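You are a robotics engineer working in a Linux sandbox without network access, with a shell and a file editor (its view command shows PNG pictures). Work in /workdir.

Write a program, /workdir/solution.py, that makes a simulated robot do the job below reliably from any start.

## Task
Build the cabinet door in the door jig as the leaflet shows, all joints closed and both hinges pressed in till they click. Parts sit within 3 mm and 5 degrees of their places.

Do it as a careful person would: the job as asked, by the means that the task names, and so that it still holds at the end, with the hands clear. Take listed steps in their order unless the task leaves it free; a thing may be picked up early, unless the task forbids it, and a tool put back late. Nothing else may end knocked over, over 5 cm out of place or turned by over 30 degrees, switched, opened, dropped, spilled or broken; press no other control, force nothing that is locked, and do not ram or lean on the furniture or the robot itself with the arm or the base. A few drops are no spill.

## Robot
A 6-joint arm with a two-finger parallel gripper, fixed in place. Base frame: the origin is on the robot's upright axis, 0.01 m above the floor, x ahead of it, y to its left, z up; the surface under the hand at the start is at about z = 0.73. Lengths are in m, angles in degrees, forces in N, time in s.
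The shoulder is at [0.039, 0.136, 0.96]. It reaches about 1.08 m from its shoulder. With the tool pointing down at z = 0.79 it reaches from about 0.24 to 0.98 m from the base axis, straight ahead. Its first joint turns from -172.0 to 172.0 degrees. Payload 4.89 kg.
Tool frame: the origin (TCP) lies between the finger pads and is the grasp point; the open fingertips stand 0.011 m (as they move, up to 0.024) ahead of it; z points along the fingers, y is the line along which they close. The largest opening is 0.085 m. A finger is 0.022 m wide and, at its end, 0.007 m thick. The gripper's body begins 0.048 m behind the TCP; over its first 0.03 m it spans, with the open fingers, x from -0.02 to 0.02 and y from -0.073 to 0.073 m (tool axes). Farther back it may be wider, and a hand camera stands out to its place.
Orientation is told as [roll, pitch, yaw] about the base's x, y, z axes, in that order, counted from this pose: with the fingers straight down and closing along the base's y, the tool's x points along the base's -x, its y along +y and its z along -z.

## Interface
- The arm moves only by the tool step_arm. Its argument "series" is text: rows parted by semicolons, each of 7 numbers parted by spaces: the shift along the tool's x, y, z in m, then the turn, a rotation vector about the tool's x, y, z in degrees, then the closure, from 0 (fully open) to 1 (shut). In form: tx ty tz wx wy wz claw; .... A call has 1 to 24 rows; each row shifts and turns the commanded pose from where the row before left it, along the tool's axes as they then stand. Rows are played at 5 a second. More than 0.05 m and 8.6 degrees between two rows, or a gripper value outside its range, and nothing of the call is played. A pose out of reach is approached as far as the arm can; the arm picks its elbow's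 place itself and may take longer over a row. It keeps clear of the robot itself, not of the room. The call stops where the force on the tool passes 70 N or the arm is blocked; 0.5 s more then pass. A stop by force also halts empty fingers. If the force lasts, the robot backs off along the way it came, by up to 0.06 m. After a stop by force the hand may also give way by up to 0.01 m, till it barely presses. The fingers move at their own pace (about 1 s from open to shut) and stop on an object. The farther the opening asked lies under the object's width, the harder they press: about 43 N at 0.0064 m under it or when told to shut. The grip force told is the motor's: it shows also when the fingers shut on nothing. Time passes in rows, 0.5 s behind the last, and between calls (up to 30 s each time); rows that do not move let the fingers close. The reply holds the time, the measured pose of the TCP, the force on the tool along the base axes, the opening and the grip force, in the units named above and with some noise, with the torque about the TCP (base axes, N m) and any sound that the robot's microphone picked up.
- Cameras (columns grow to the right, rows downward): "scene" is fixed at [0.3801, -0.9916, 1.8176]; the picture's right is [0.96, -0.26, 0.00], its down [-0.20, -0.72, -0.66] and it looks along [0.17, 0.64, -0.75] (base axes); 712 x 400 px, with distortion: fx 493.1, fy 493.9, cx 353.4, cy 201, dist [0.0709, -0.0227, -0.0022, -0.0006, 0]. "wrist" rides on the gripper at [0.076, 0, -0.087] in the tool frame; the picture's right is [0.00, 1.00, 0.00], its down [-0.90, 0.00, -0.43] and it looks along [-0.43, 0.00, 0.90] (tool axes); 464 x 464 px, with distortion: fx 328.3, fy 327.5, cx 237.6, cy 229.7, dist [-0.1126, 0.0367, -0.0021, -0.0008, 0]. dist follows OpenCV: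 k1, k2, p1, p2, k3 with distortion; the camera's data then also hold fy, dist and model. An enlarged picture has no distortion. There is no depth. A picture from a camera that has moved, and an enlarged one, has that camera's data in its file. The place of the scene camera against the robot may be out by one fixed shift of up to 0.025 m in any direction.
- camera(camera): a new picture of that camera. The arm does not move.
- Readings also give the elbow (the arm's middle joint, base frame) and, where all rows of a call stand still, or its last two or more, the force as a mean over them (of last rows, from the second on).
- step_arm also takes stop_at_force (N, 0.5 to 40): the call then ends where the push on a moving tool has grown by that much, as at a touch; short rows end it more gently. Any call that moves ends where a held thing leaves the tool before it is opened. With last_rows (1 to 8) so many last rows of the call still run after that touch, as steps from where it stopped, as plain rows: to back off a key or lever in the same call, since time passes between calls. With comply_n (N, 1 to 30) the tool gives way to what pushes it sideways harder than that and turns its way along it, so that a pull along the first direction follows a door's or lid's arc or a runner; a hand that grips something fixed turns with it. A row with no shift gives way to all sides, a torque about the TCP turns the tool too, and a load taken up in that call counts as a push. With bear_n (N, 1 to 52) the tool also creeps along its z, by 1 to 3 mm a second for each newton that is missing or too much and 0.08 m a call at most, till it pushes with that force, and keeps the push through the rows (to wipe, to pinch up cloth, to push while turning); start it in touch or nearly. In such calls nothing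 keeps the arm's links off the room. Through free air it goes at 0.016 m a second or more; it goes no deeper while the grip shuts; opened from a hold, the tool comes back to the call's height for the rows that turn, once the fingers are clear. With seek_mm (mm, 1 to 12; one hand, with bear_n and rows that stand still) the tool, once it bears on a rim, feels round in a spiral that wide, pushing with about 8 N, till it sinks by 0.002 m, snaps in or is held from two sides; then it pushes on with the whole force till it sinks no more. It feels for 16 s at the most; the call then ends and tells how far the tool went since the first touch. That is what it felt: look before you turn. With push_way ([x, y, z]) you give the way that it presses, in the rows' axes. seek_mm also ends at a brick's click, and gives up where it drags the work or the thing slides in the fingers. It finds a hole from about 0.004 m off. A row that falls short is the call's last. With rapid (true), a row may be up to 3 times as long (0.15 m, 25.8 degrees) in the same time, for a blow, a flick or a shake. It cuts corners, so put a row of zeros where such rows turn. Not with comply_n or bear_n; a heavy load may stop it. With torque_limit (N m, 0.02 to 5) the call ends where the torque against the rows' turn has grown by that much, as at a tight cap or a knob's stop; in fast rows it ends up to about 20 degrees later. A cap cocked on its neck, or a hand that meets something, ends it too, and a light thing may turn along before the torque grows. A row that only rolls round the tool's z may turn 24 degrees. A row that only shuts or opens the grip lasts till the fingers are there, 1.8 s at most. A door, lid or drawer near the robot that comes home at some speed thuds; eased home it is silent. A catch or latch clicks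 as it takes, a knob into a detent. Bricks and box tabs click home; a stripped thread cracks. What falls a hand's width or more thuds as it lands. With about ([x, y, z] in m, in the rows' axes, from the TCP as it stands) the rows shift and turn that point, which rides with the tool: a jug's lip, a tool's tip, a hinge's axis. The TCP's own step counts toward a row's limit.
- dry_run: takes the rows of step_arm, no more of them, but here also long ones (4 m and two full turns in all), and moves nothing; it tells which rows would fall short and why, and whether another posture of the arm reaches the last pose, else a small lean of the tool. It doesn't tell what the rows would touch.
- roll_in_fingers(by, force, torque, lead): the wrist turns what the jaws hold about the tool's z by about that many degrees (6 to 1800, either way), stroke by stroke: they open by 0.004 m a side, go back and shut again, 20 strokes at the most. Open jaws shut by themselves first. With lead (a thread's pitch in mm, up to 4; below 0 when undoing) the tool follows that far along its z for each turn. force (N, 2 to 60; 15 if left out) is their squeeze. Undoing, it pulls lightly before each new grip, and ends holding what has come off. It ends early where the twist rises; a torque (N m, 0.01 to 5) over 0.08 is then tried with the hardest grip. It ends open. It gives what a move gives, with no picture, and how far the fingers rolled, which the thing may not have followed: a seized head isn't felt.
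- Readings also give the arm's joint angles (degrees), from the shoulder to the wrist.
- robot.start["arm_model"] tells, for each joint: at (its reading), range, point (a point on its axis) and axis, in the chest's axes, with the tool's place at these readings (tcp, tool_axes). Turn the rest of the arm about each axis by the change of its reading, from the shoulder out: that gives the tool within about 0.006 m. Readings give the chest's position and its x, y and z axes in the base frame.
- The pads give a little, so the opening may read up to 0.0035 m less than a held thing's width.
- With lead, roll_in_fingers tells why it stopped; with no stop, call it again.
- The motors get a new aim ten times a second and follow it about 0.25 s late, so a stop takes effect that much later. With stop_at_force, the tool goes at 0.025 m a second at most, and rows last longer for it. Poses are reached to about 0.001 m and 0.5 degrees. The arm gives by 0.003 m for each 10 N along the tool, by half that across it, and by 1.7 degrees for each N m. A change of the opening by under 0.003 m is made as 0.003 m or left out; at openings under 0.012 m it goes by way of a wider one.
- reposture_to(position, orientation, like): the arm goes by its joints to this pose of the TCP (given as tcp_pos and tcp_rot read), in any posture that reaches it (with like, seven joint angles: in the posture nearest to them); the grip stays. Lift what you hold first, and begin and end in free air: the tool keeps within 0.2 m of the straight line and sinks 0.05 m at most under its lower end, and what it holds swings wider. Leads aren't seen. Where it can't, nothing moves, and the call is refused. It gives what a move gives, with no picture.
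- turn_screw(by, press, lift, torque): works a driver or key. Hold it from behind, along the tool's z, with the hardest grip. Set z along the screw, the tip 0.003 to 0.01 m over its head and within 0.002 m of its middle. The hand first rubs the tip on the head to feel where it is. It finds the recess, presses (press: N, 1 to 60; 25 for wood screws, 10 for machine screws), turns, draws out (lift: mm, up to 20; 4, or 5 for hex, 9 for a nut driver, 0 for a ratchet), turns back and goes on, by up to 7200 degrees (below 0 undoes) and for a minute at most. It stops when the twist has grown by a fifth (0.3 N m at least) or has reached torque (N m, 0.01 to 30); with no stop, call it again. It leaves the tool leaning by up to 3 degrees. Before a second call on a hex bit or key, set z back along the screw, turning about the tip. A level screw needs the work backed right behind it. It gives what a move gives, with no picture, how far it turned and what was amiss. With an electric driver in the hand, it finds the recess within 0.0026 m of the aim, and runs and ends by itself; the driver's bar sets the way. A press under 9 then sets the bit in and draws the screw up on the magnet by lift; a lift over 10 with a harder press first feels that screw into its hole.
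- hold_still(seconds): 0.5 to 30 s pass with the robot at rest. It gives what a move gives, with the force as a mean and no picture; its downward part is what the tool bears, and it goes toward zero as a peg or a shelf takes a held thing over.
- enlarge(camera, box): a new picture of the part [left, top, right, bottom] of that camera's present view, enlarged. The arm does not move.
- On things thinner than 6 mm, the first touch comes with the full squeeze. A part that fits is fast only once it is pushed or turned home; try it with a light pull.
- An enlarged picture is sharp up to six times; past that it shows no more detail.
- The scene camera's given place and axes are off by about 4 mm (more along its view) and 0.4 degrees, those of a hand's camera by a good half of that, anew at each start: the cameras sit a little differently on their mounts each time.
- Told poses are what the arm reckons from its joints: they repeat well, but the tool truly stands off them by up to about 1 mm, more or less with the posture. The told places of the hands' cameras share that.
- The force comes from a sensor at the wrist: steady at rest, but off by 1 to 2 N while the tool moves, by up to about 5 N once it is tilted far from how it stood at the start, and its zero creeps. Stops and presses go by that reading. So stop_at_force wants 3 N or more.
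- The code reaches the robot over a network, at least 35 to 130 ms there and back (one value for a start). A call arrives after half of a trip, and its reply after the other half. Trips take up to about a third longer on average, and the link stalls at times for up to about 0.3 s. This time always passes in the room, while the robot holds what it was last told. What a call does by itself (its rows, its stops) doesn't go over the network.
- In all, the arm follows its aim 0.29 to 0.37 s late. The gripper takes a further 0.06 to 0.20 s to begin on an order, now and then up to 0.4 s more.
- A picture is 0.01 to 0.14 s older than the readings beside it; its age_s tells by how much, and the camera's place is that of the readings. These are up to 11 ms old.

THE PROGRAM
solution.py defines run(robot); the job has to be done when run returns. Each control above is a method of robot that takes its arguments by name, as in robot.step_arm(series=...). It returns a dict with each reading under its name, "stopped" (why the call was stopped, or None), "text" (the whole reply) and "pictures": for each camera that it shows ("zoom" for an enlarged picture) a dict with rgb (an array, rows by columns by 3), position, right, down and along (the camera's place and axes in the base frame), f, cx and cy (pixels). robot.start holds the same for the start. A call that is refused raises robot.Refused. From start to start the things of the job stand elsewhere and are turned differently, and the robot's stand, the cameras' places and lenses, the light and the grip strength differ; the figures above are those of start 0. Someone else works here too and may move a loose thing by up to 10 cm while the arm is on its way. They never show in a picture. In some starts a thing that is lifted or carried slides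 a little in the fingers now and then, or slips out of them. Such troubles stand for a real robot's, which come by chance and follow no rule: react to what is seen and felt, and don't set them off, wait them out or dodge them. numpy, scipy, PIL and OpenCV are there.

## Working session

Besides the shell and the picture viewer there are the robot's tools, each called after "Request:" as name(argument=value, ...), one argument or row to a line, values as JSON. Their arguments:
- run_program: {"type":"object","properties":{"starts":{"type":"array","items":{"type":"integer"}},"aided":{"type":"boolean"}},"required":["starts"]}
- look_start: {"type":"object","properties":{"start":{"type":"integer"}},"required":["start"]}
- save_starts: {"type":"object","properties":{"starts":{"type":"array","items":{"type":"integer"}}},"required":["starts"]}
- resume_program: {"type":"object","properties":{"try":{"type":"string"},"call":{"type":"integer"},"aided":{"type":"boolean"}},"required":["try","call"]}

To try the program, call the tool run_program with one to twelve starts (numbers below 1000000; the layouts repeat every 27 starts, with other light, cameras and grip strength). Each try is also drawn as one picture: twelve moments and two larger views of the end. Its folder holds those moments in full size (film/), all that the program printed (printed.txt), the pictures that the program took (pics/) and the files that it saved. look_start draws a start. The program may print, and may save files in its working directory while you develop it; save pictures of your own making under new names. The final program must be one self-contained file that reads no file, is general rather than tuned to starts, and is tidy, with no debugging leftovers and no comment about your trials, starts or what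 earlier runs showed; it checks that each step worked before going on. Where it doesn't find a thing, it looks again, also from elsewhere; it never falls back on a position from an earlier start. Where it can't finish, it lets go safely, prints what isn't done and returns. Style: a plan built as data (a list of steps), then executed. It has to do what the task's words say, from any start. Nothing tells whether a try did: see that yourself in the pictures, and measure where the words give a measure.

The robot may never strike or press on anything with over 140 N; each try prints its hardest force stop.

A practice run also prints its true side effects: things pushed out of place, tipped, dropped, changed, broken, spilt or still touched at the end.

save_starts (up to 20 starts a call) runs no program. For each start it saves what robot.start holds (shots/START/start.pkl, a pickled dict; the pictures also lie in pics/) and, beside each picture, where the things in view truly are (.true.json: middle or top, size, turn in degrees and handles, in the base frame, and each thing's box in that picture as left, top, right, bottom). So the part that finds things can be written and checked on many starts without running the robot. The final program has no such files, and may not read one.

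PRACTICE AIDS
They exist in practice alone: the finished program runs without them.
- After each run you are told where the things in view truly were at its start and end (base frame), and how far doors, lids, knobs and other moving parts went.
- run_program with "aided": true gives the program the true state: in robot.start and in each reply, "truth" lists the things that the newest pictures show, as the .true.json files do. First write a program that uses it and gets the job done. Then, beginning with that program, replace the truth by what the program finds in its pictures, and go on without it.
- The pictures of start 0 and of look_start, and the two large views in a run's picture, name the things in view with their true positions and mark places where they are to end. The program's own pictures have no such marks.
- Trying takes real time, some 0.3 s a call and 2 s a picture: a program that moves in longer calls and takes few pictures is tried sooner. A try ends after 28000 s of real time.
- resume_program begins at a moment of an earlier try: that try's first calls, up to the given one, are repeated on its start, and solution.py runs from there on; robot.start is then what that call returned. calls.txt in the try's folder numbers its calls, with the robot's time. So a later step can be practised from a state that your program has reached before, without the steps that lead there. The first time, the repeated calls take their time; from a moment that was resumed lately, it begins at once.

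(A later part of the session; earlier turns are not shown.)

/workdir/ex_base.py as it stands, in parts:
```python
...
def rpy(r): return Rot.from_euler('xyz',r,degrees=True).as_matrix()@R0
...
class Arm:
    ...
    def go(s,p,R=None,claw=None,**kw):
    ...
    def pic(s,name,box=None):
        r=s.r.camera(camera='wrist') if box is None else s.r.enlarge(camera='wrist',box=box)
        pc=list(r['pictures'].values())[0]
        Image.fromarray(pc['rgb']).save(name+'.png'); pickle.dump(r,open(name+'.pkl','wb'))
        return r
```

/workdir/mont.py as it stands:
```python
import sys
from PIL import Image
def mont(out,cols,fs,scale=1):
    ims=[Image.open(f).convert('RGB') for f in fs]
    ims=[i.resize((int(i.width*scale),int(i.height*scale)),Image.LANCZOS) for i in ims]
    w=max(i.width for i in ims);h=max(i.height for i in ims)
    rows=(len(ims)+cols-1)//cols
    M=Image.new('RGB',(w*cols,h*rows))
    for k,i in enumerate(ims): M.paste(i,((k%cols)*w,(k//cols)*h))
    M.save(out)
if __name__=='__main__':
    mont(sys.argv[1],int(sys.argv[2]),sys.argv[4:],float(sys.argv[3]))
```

View /workdir/t/a.png

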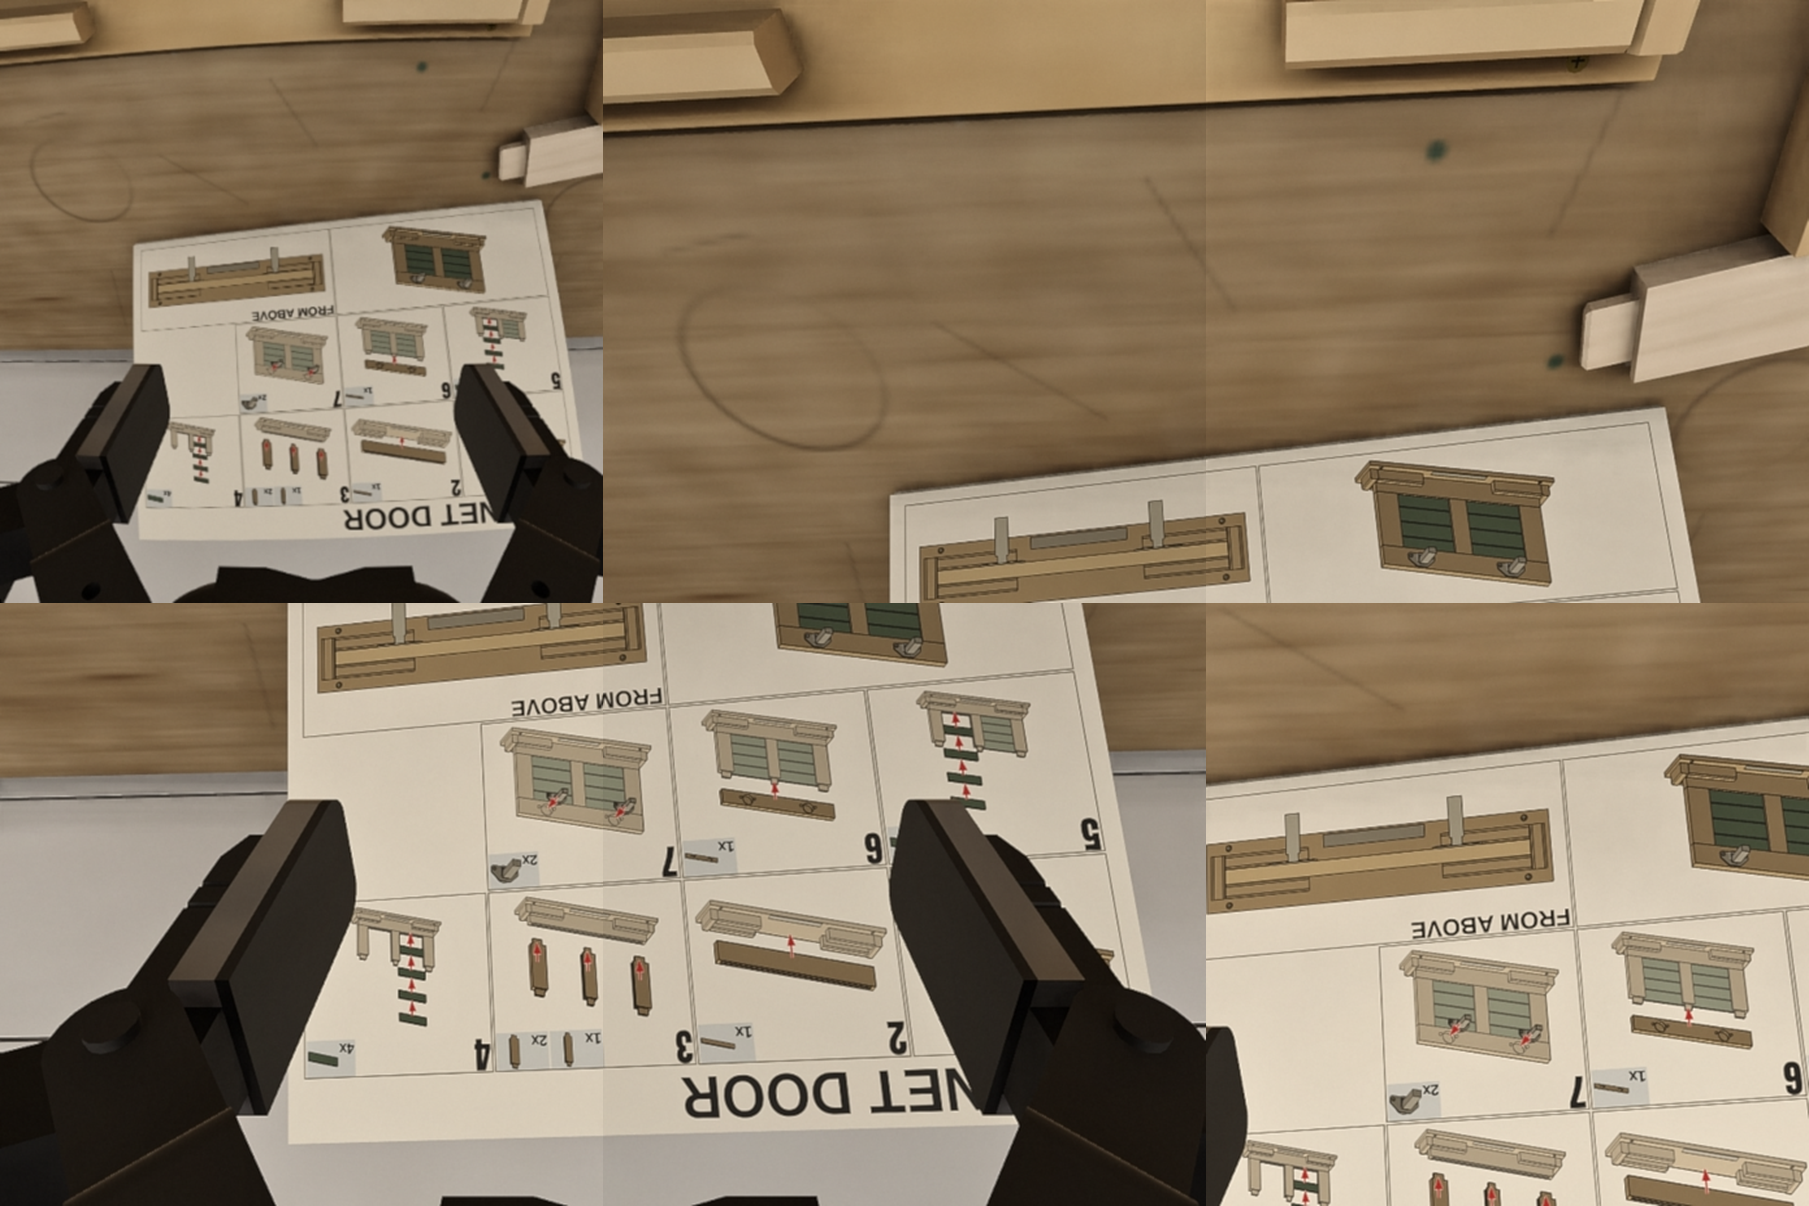

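View /workdir/t/b.png

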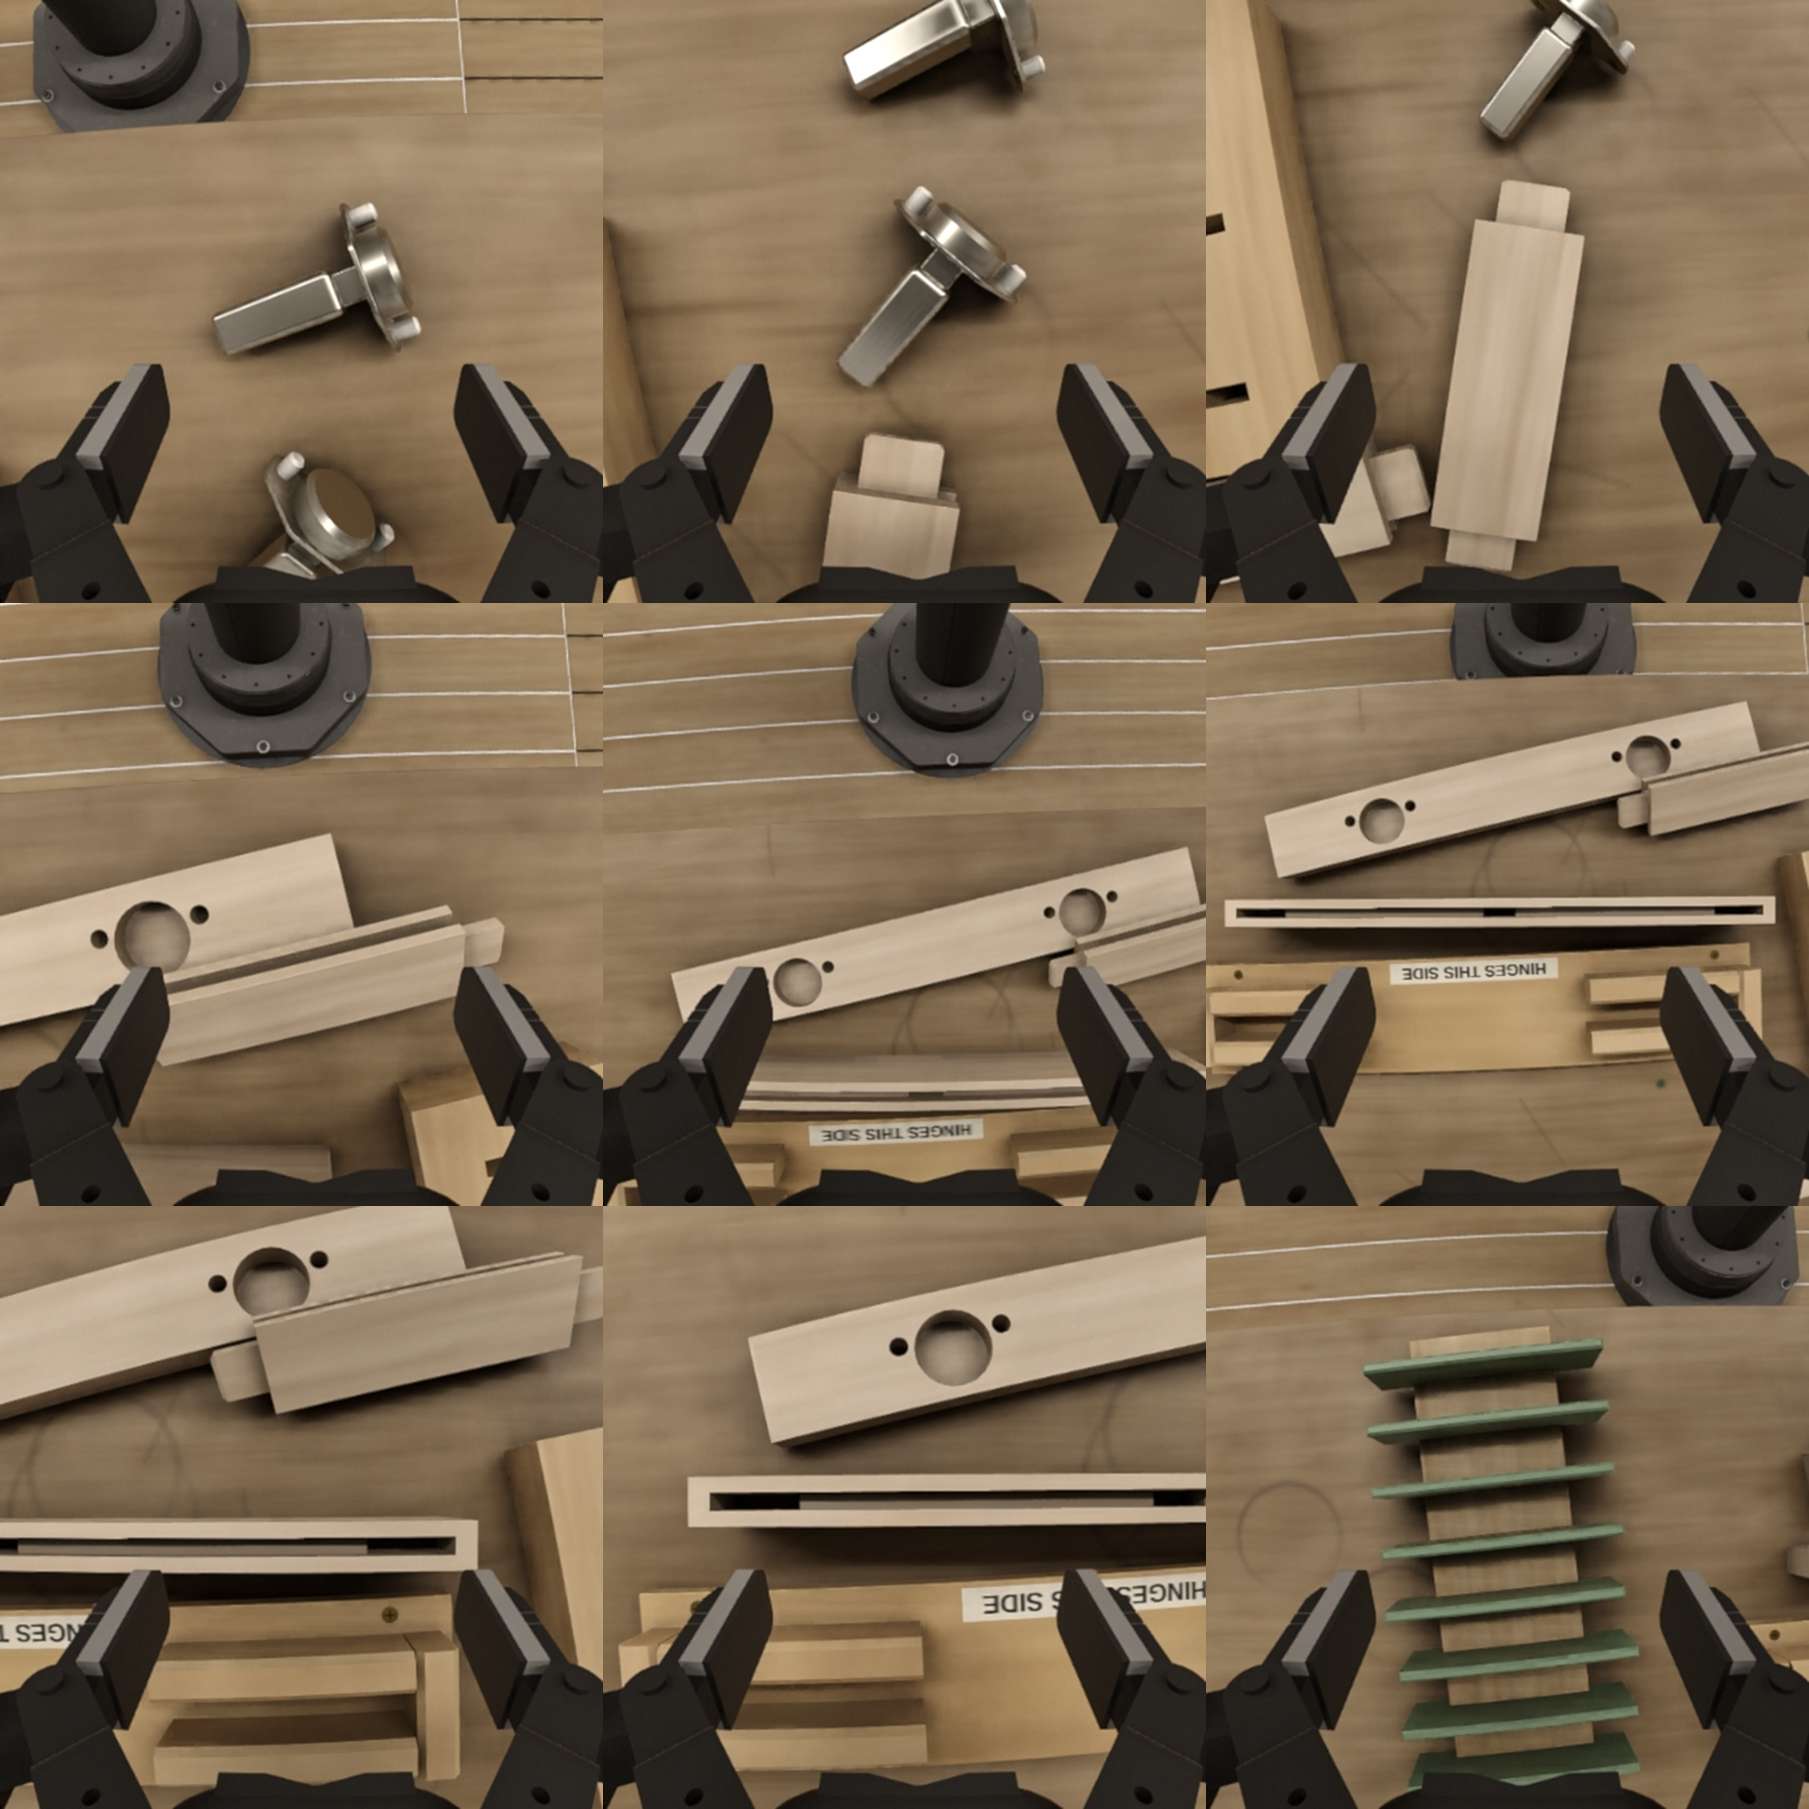

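```bash
cd /workdir; cat >> ex_base.py <<'E'
CAMP=np.array([0.076,0,-0.087]); CAMA=np.array([-0.4319,0,0.9019])
def sync(a):
    a.p=np.array(a.last['tcp_pos']); a.R=rpy(a.last['tcp_rot'])
def lookat(a,X,R,d):
    c=np.array(X)-d*(R@CAMA); a.go(c-R@CAMP,R)
    if np.linalg.norm(a.p-a.last['tcp_pos'])>.003: print('SHORT',a.last['text']); sync(a)
def zoomat(a,name,X,size):
    c=a.p+a.R@CAMP; v=a.R.T@(np.array(X)-c)
    z=v@CAMA; u=237.6+328.3*v[1]/z; w=229.7+327.5*(v@np.array([-0.9019,0,-0.4319]))/z; h=328*size/z/2
    return a.pic(name,[int(max(0,u-h)),int(max(0,w-h)),int(min(464,u+h)),int(min(464,w+h))])
E
cat ex_base.py > solution.py; cat >> solution.py <<'E'
def run(robot):
    a=Arm(robot)
    r=a.go([0.80,-0.04,1.02],rpy([0,-25,0]))
    for i,b in enumerate([[185,310,270,395],[115,310,200,395],[340,225,425,310],[175,240,260,325],[280,160,385,240],[105,170,260,260]]):
        r=a.pic(f'leaf{i}',b)
    H=[0.544,0.377,0.745]
    for i,(pit,yaw) in enumerate([(25.5,21),(-30,21),(-30,111),(-30,-69),(-30,-24),(-30,66)]):
        a.go(a.p+[0,0,0.0]); lookat(a,H,rpy([0,pit,yaw]),0.25); zoomat(a,f'h{i}',H,0.1)
    a.go([.6,.2,1.0],rpy([0,0,0]))
    X=[0.8,0.35,0.74]
    for i,(pit,yaw) in enumerate([(-20,81),(-20,-9),(-20,-99)]):
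        lookat(a,X,rpy([0,pit,yaw]),0.3); zoomat(a,f'r{i}',X,0.22); zoomat(a,f'rt{i}',[0.72,0.362,0.74],0.07)
    a.go([.6,.1,1.0],rpy([0,0,0]))
    X=[0.745,0.06,0.76]
    for i,(pit,yaw) in enumerate([(20,0),(-20,-90),(-20,-20),(-20,90)]):
        lookat(a,X,rpy([0,pit,yaw]),0.3); zoomat(a,f'j{i}',X,0.16)
    X=[0.765,-0.24,0.76]
    for i,(pit,yaw) in enumerate([(-20,90),(-20,20),(20,0),(-20,-90)]):
        lookat(a,X,rpy([0,pit,yaw]),0.3); zoomat(a,f'k{i}',X,0.16)
    X=[0.61,-0.19,0.745]
    for i,(pit,yaw) in enumerate([(25,14),(-30,14)]):
        lookat(a,X,rpy([0,pit,yaw]),0.3); zoomat(a,f's{i}',X,0.18); zoomat(a,f'st{i}',X,0.075);a.pic(f'sw{i}')
E
```

```text
(no output)
```

Request:
run_program(
  starts=[0],
  aided=true,
)

```text
start 0: the program ran to its end; ended at 76 s after 60 calls; force stops 0; side effects: none; picture: runs/004_start0/film.png
truly, at the start (base frame, m): plain stile middle [0.677, -0.087, 0.755], turned -90.0 degrees; end rail middle [0.8, 0.35, 0.74], turned 81.0 degrees; end rail middle [0.872, 0.219, 0.74], turned 16.0 degrees; center rail middle [0.581, 0.094, 0.75], turned -166.0 degrees; door slat middle [0.554, -0.495, 0.76], turned -84.0 degrees; door slat middle [0.59, -0.492, 0.76], turned -84.0 degrees; door slat middle [0.626, -0.489, 0.76], turned -84.0 degrees; door slat middle [0.662, -0.483, 0.76], turned -84.0 degrees; door slat middle [0.698, -0.482, 0.76], turned -84.0 degrees; door slat middle [0.733, -0.474, 0.76], turned -84.0 degrees; door slat middle [0.769, -0.473, 0.76], turned -84.0 degrees; door slat middle [0.805, -0.471, 0.76], turned -84.0 degrees; hinge stile middle [0.582, -0.076, 0.74], turned -76.0 degrees; cup hinge middle [0.544, 0.377, 0.74], turned 21.0 degrees; cup hinge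 middle [0.65, 0.367, 0.74], turned 50.0 degrees; rail block middle [0.731, 0.209, 0.746], turned -78.0 degrees
truly, at the end (base frame, m): plain stile middle [0.677, -0.087, 0.755], turned -90.0 degrees; end rail middle [0.8, 0.35, 0.74], turned 81.0 degrees; end rail middle [0.872, 0.219, 0.74], turned 16.0 degrees; center rail middle [0.581, 0.094, 0.75], turned -166.0 degrees; door slat middle [0.554, -0.495, 0.76], turned -84.0 degrees; door slat middle [0.59, -0.492, 0.76], turned -84.0 degrees; door slat middle [0.626, -0.489, 0.76], turned -84.0 degrees; door slat middle [0.662, -0.483, 0.76], turned -84.0 degrees; door slat middle [0.698, -0.482, 0.76], turned -84.0 degrees; door slat middle [0.733, -0.474, 0.76], turned -84.0 degrees; door slat middle [0.769, -0.473, 0.76], turned -84.0 degrees; door slat middle [0.805, -0.471, 0.76], turned -84.0 degrees; hinge stile middle [0.582, -0.076, 0.74], turned -76.0 degrees; cup hinge middle [0.544, 0.377, 0.74], turned 21.0 degrees; cup hinge middle [0.65, 0.367, 0.74], turned 50.0 degrees; slat block middle [0.68, -0.482, 0.741], turned -84.0 degrees
6, 0.8937] [0.0, -20.3, 80.8] None [1.7, 38.5, 0.0, 78.7, 121.1, 70.1, -78.4] []
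go [0.6883 0.3677 0.8942] [ -0. -20.  -9.] -> [0.6883, 0.3668, 0.8942] [0.3, -20.1, -9.0] None [23.1, 33.3, 0.0, 91.5, 142.2, 100.3, 30.6] []
go [0.8177 0.4617 0.8942] [  0. -20. -99.] -> [0.8003, 0.4479, 0.8942] [0.4, -19.8, -87.9] None [27.2, 76.7, 0.0, 1.8, 70.1, 108.0, 116.4] []
SHORT time: 41.3
tcp_pos: [0.8003, 0.4479, 0.8942]
tcp_rot: [0.4, -19.8, -87.9]
ft_force: [0.1, 0.8, -0.5]
wrist_torque: [-0.15, 0.01, -0.01]
finger_gap: 0.0851
grip_force: 0.0
joint angles: [27.2, 76.7, 0.0, 1.8, 70.1, 108.0, 116.4]
elbow: [0.424, 0.1961, 1.0578]
out of reach, approached as far as the arm can: row 11 (row 11: joint 3 at its end (1 is at the shoulder); short by 0.009 m and 4.0 degrees)
joints allow a turn about the tool's z of: [50.0, -290.0]
chest position: [-0.0001, 0.0001, 0.96]
chest axes: [[1.0, 0.0, 0.0], [0.0, 1.0, 0.0], [0.0, 0.0, 1.0]]
go [0.6 0.1 1. ] [0. 0. 0.] -> [0.5997, 0.1, 0.9995] [0.2, -0.1, -0.1] None [-3.7, 8.8, 0.0, 101.9, 110.8, 89.8, -3.6] []
go [0.7574 0.06   0.9508] [ 0. 20.  0.] -> [0.7571, 0.06, 0.9504] [0.1, 20.0, -0.1] None [-5.5, 42.8, 0.0, 56.0, 78.9, 91.8, -5.1] []
go [0.745  0.1731 0.9142] [  0. -20. -90.] -> [0.7453, 0.1727, 0.9139] [-0.1, -19.8, -89.9] None [9.8, 37.3, 0.0, 75.3, 109.0, 109.5, 100.4] []
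go [0.6387 0.0987 0.9142] [ -0. -20. -20.] -> [0.6391, 0.0986, 0.914] [0.1, -20.0, -19.9] None [-0.9, 15.3, 0.0, 116.4, 150.7, 96.3, 17.9] []
go [ 0.745  -0.0531  0.9142] [  0. -20.  90.] -> [0.7448, -0.0528, 0.9133] [0.1, -20.0, 89.8] None [-22.2, 32.7, 0.0, 81.9, 106.7, 71.6, -113.4] []
go [ 0.765  -0.3531  0.9142] [  0. -20.  90.] -> [0.7644, -0.3534, 0.9135] [0.1, -20.0, 89.7] None [-41.0, 51.6, 0.0, 47.1, 85.3, 75.1, -132.6] []
go [ 0.6587 -0.2787  0.9142] [  0. -20.  20.] -> [0.6585, -0.2782, 0.9136] [0.2, -20.2, 19.8] None [-43.4, 23.5, 0.0, 101.5, 134.3, 72.0, -61.7] []
go [ 0.7774 -0.24    0.9508] [ 0. 20.  0.] -> [0.7779, -0.2403, 0.9498] [-0.1, 20.0, -0.1] None [-25.9, 52.7, 0.0, 38.6, 73.2, 98.6, -24.4] []
go [ 0.765  -0.1269  0.9142] [  0. -20. -90.] -> [0.7651, -0.1267, 0.9132] [0.0, -20.1, -89.9] None [-14.5, 35.0, 0.0, 81.8, 122.1, 109.4, 74.5] []
go [ 0.6382 -0.183   0.934 ] [-0. 25. 14.] -> [0.6384, -0.1834, 0.9332] [0.2, 25.2, 14.2] None [-24.3, 31.5, 0.0, 78.7, 89.9, 105.2, -35.6] []
go [ 0.4759 -0.2234  0.8772] [ -0. -30.  14.] -> [0.4766, -0.2234, 0.8766] [-0.1, -30.1, 14.2] None [-60.3, 4.5, 0.0, 138.6, 152.1, 61.1, -72.1] []
```

```bash
cd /workdir; R=runs/004_start0; python3 mont.py t/a.png 3 1 $R/leaf[0-5].png; python3 -c "
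from PIL import Image
Image.open('t/a.png').rotate(180).save('t/a.png')"; python3 mont.py t/b.png 3 1.2 $R/h[0-5].png;  python3 mont.py t/c.png 4 1 $R/{r0,r1,r2,rt0,rt1,rt2,st0,st1,j0,j1,j2,j3,k0,k1,k2,s1}.png
```

```text
(no output)
```

View /workdir/t/a.png

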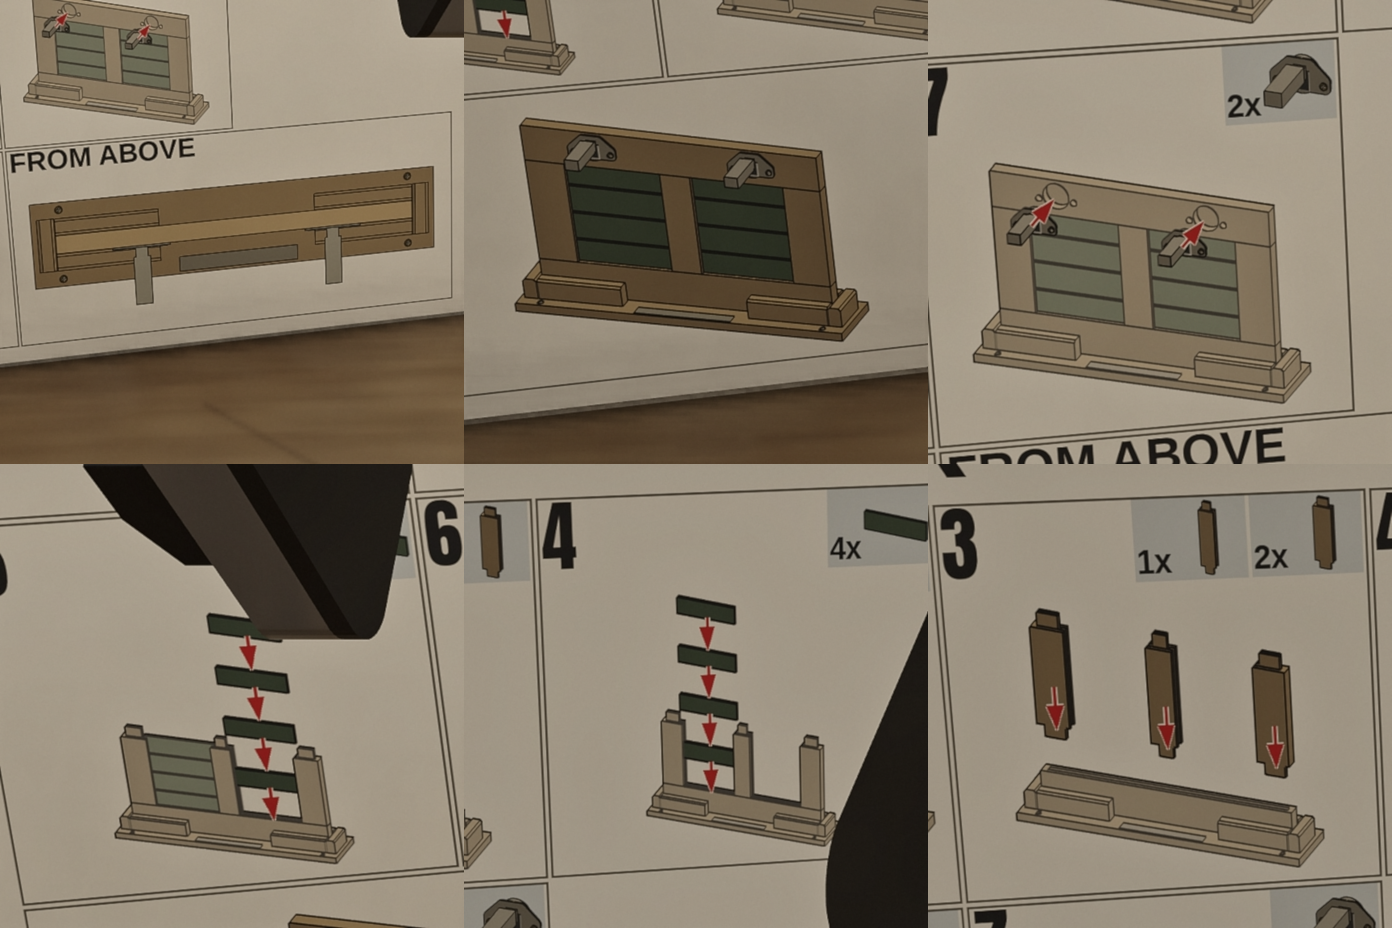

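View /workdir/t/b.png

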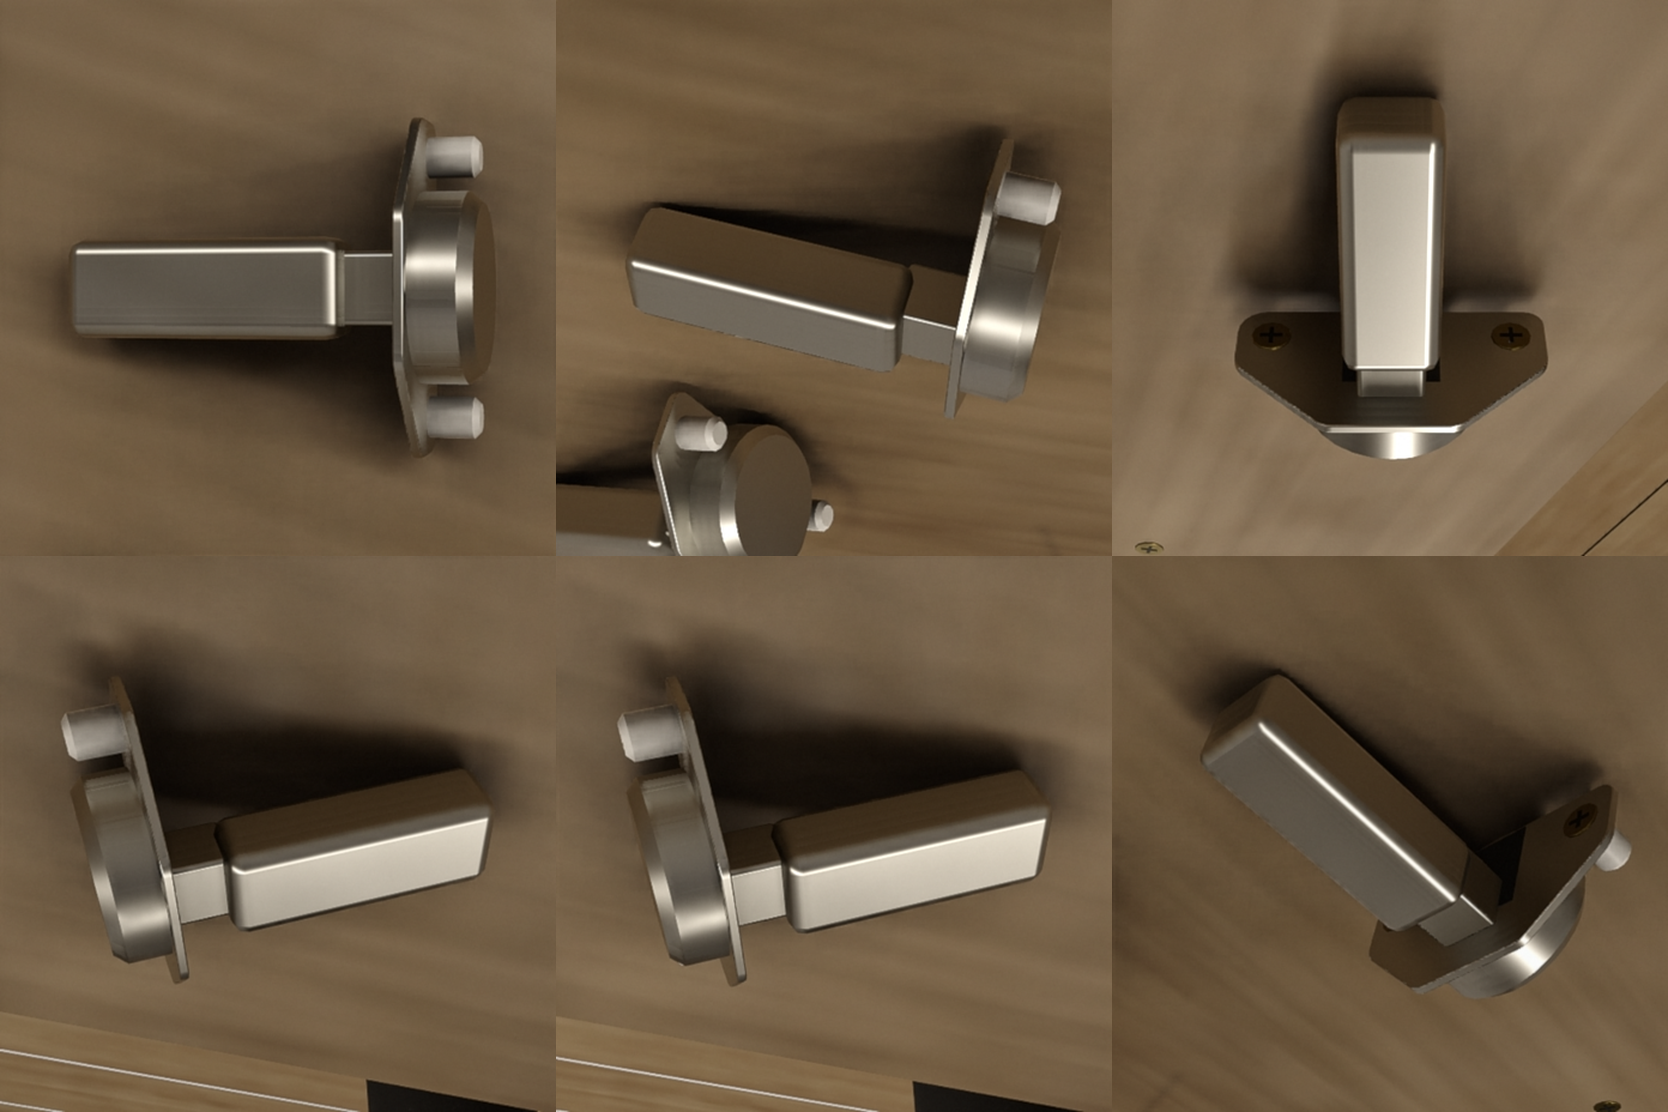

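View /workdir/t/c.png

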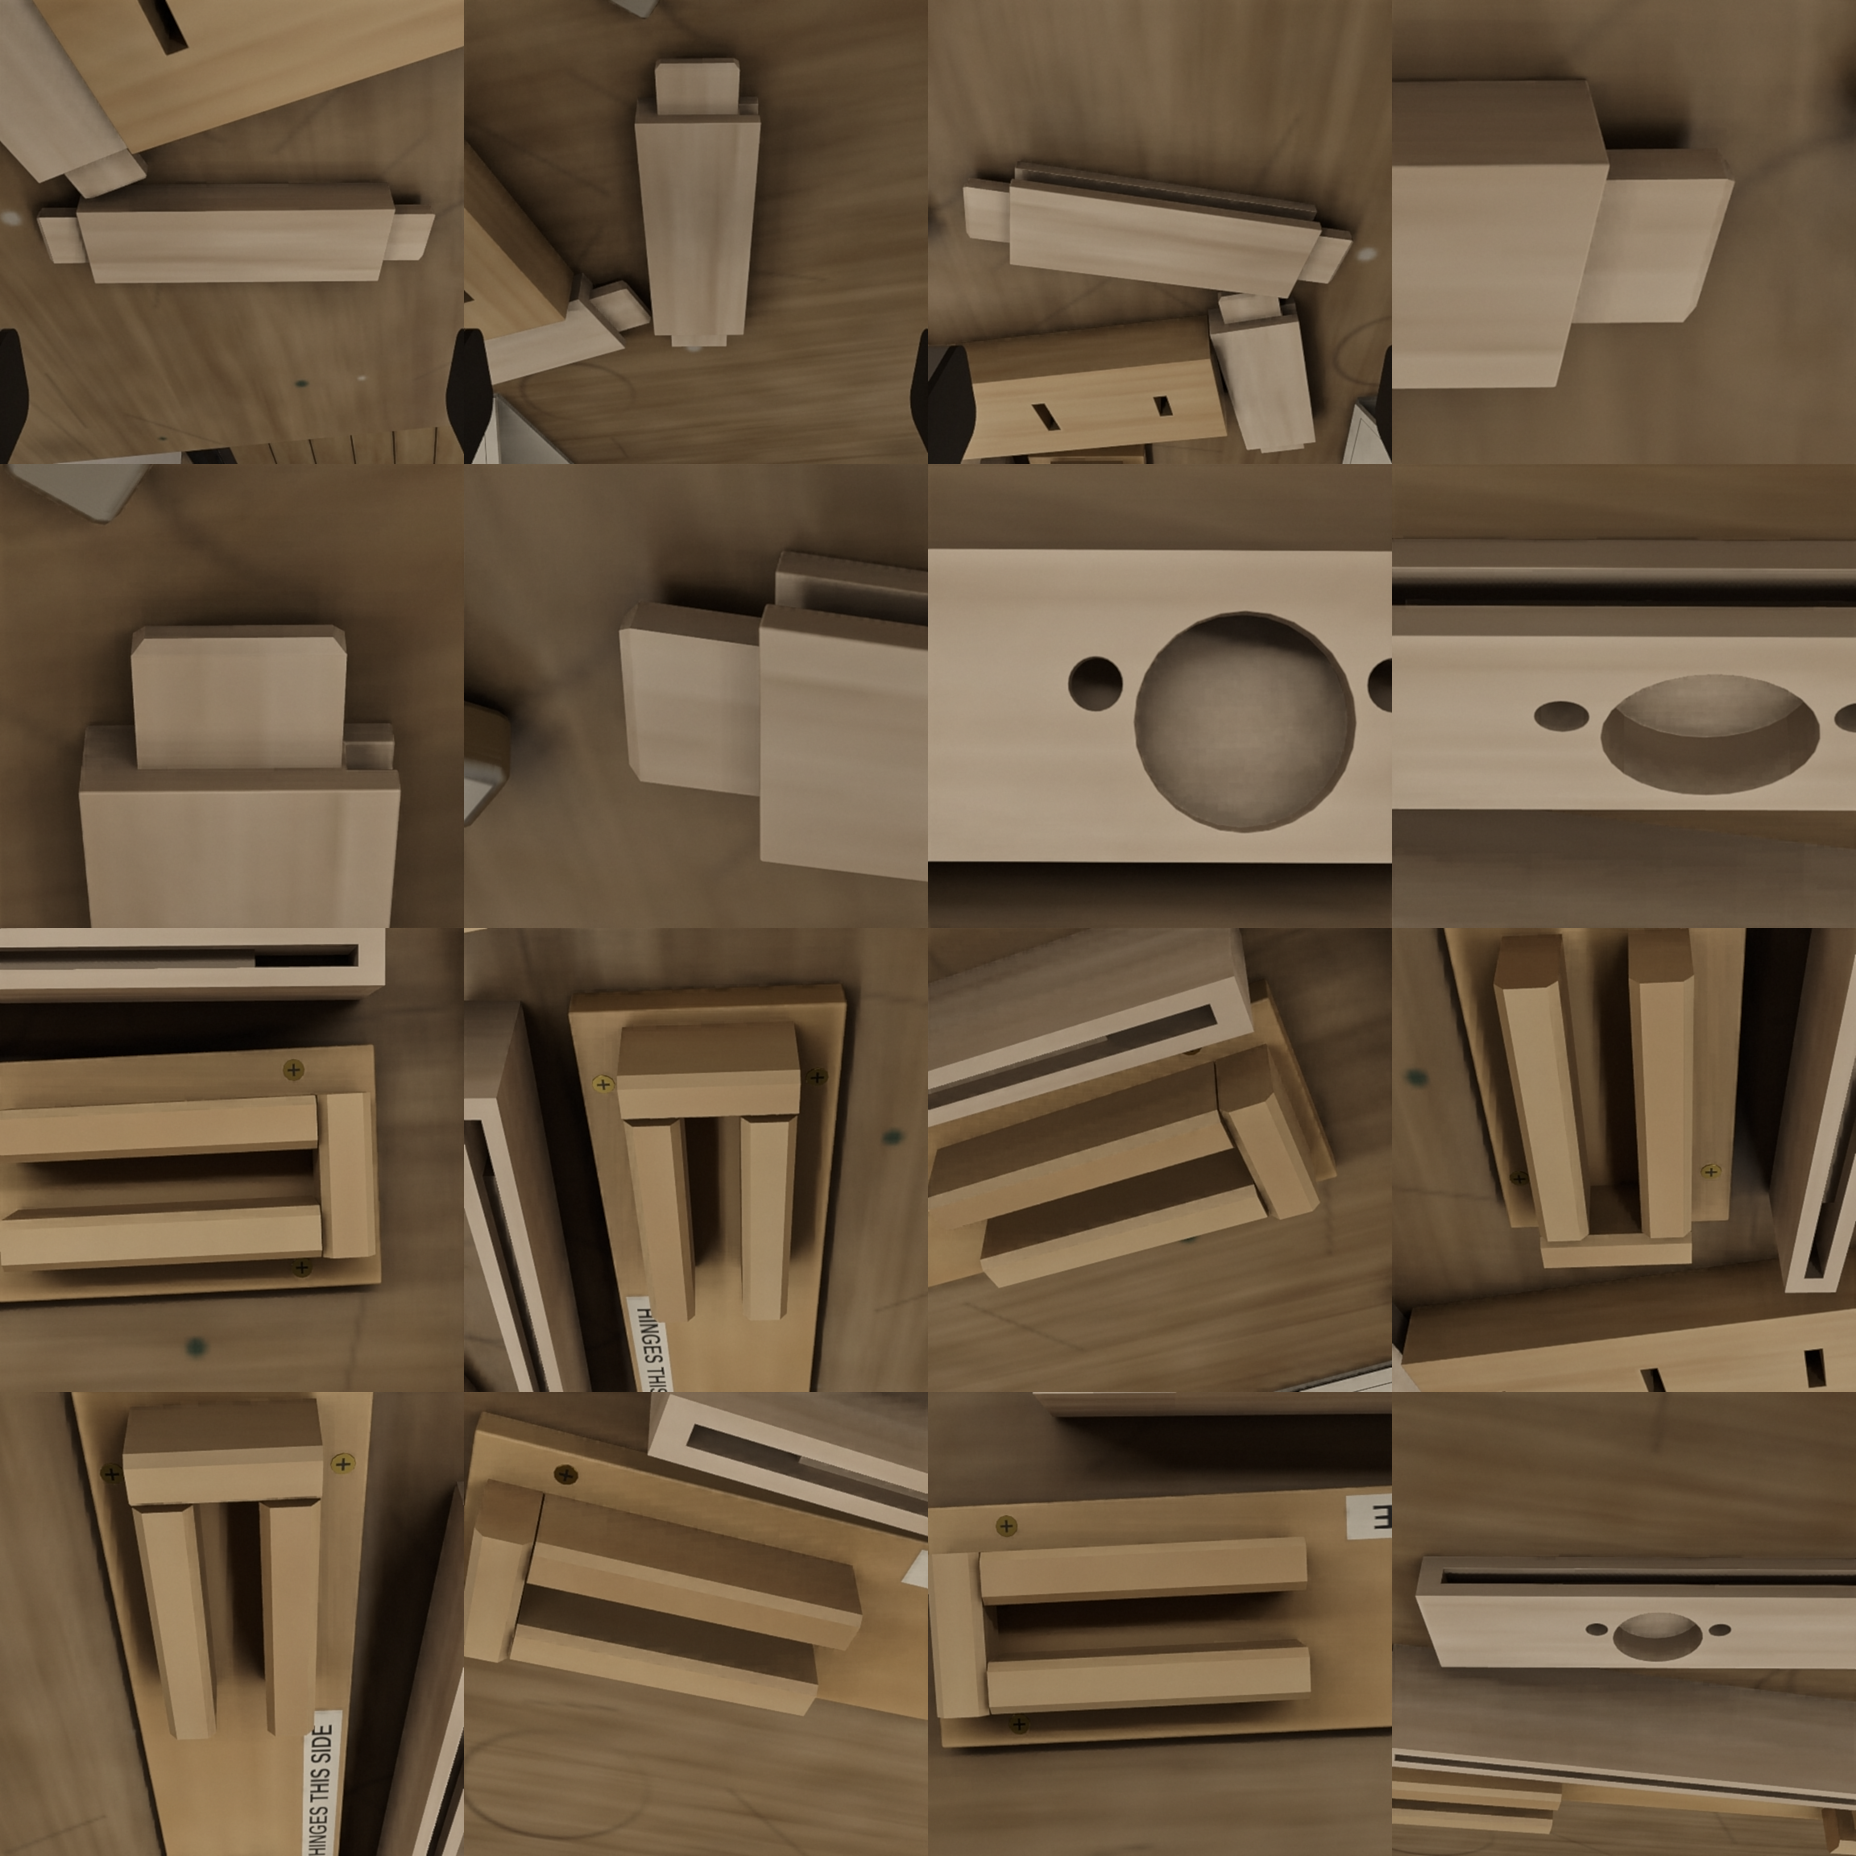

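```bash
cd /workdir
cat ex_base.py > solution.py; cat >> solution.py <<'E'
def szoom(a,name,X,size):
    c=a.r.start['pictures']['scene']; v=np.array(X)-c['position']; z=v@c['along']; u=c['cx']+c['f']*(v@c['right'])/z; w=c['cy']+c['f']*(v@c['down'])/z; h=c['f']*size/z/2
    r=a.r.enlarge(camera='scene',box=[int(u-h),int(max(0,w-h)),int(u+h),int(w+h)])
    Image.fromarray(r['pictures']['zoom']['rgb']).save(name+'.png'); r['tool']=(a.p,a.R); pickle.dump(r,open(name+'.pkl','wb'))
def run(robot):
    a=Arm(robot)
    c=robot.start['pictures']['scene']['position']
    P=np.array([0.5,-0.3,0.95]); v=P-c; v/=np.linalg.norm(v)
    z=np.array([0,0,-1.]); z-=v*(z@v); z/=np.linalg.norm(z)
    R=np.c_[-v,np.cross(z,-v),z]
    for cl in (0,0.35,0.75):
        a.go(P,R,claw=cl); r=a.go(P,R); print(cl,r['finger_gap']); szoom(a,f'g{cl}',P-0.07*z,0.24); a.pic(f'w{cl}',[0,0,464,464])
    R=np.c_[np.cross(v,z),v,z]
    a.go(P,R); szoom(a,'gside',P-0.07*z,0.24); szoom(a,'gside2',P-0.15*z,0.5)
    R=np.c_[v,np.cross(z,v),z]
    a.go(P,R); szoom(a,'gback',P-0.07*z,0.24)
    a.go([.6,-.1,1.05],rpy([0,10,0]),claw=0)
    for i in range(2):
        r=a.pic(f'p{i}'); print({k:v for k,v in r['pictures']['wrist'].items() if k!='rgb'},r.keys())
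        r=a.pic(f'pz{i}',[0,0,464,464]); print({k:v for k,v in r['pictures']['zoom'].items() if k!='rgb'})
    a.pic('pzz',[150,50,350,250])
    P=np.array([0.62,-0.35,0.78])
    for cl in (0,0.4,0.75,1):
        a.go(P,rpy([0,0,90]),claw=cl); a.go(P)
        r=a.go(P-[0,0,0.06],stop_at_force=4); print(r['text']); sync(a)
    a.go(P+[0,0,.1])
    for i in range(3):
        r=robot.hold_still(seconds=0.5); print(r['tcp_pos'],r['tcp_rot'],r['ft_force'])
    for i in range(6):
        a.go(a.p+[0.0003,0,0])
    for i in range(6):
        a.go(a.p+[0,0,-.0003])
    for i in range(6):
        a.go(a.p,rpy([0,0,90+0.1*(i+1)]))
E
```

```text
(no output)
```

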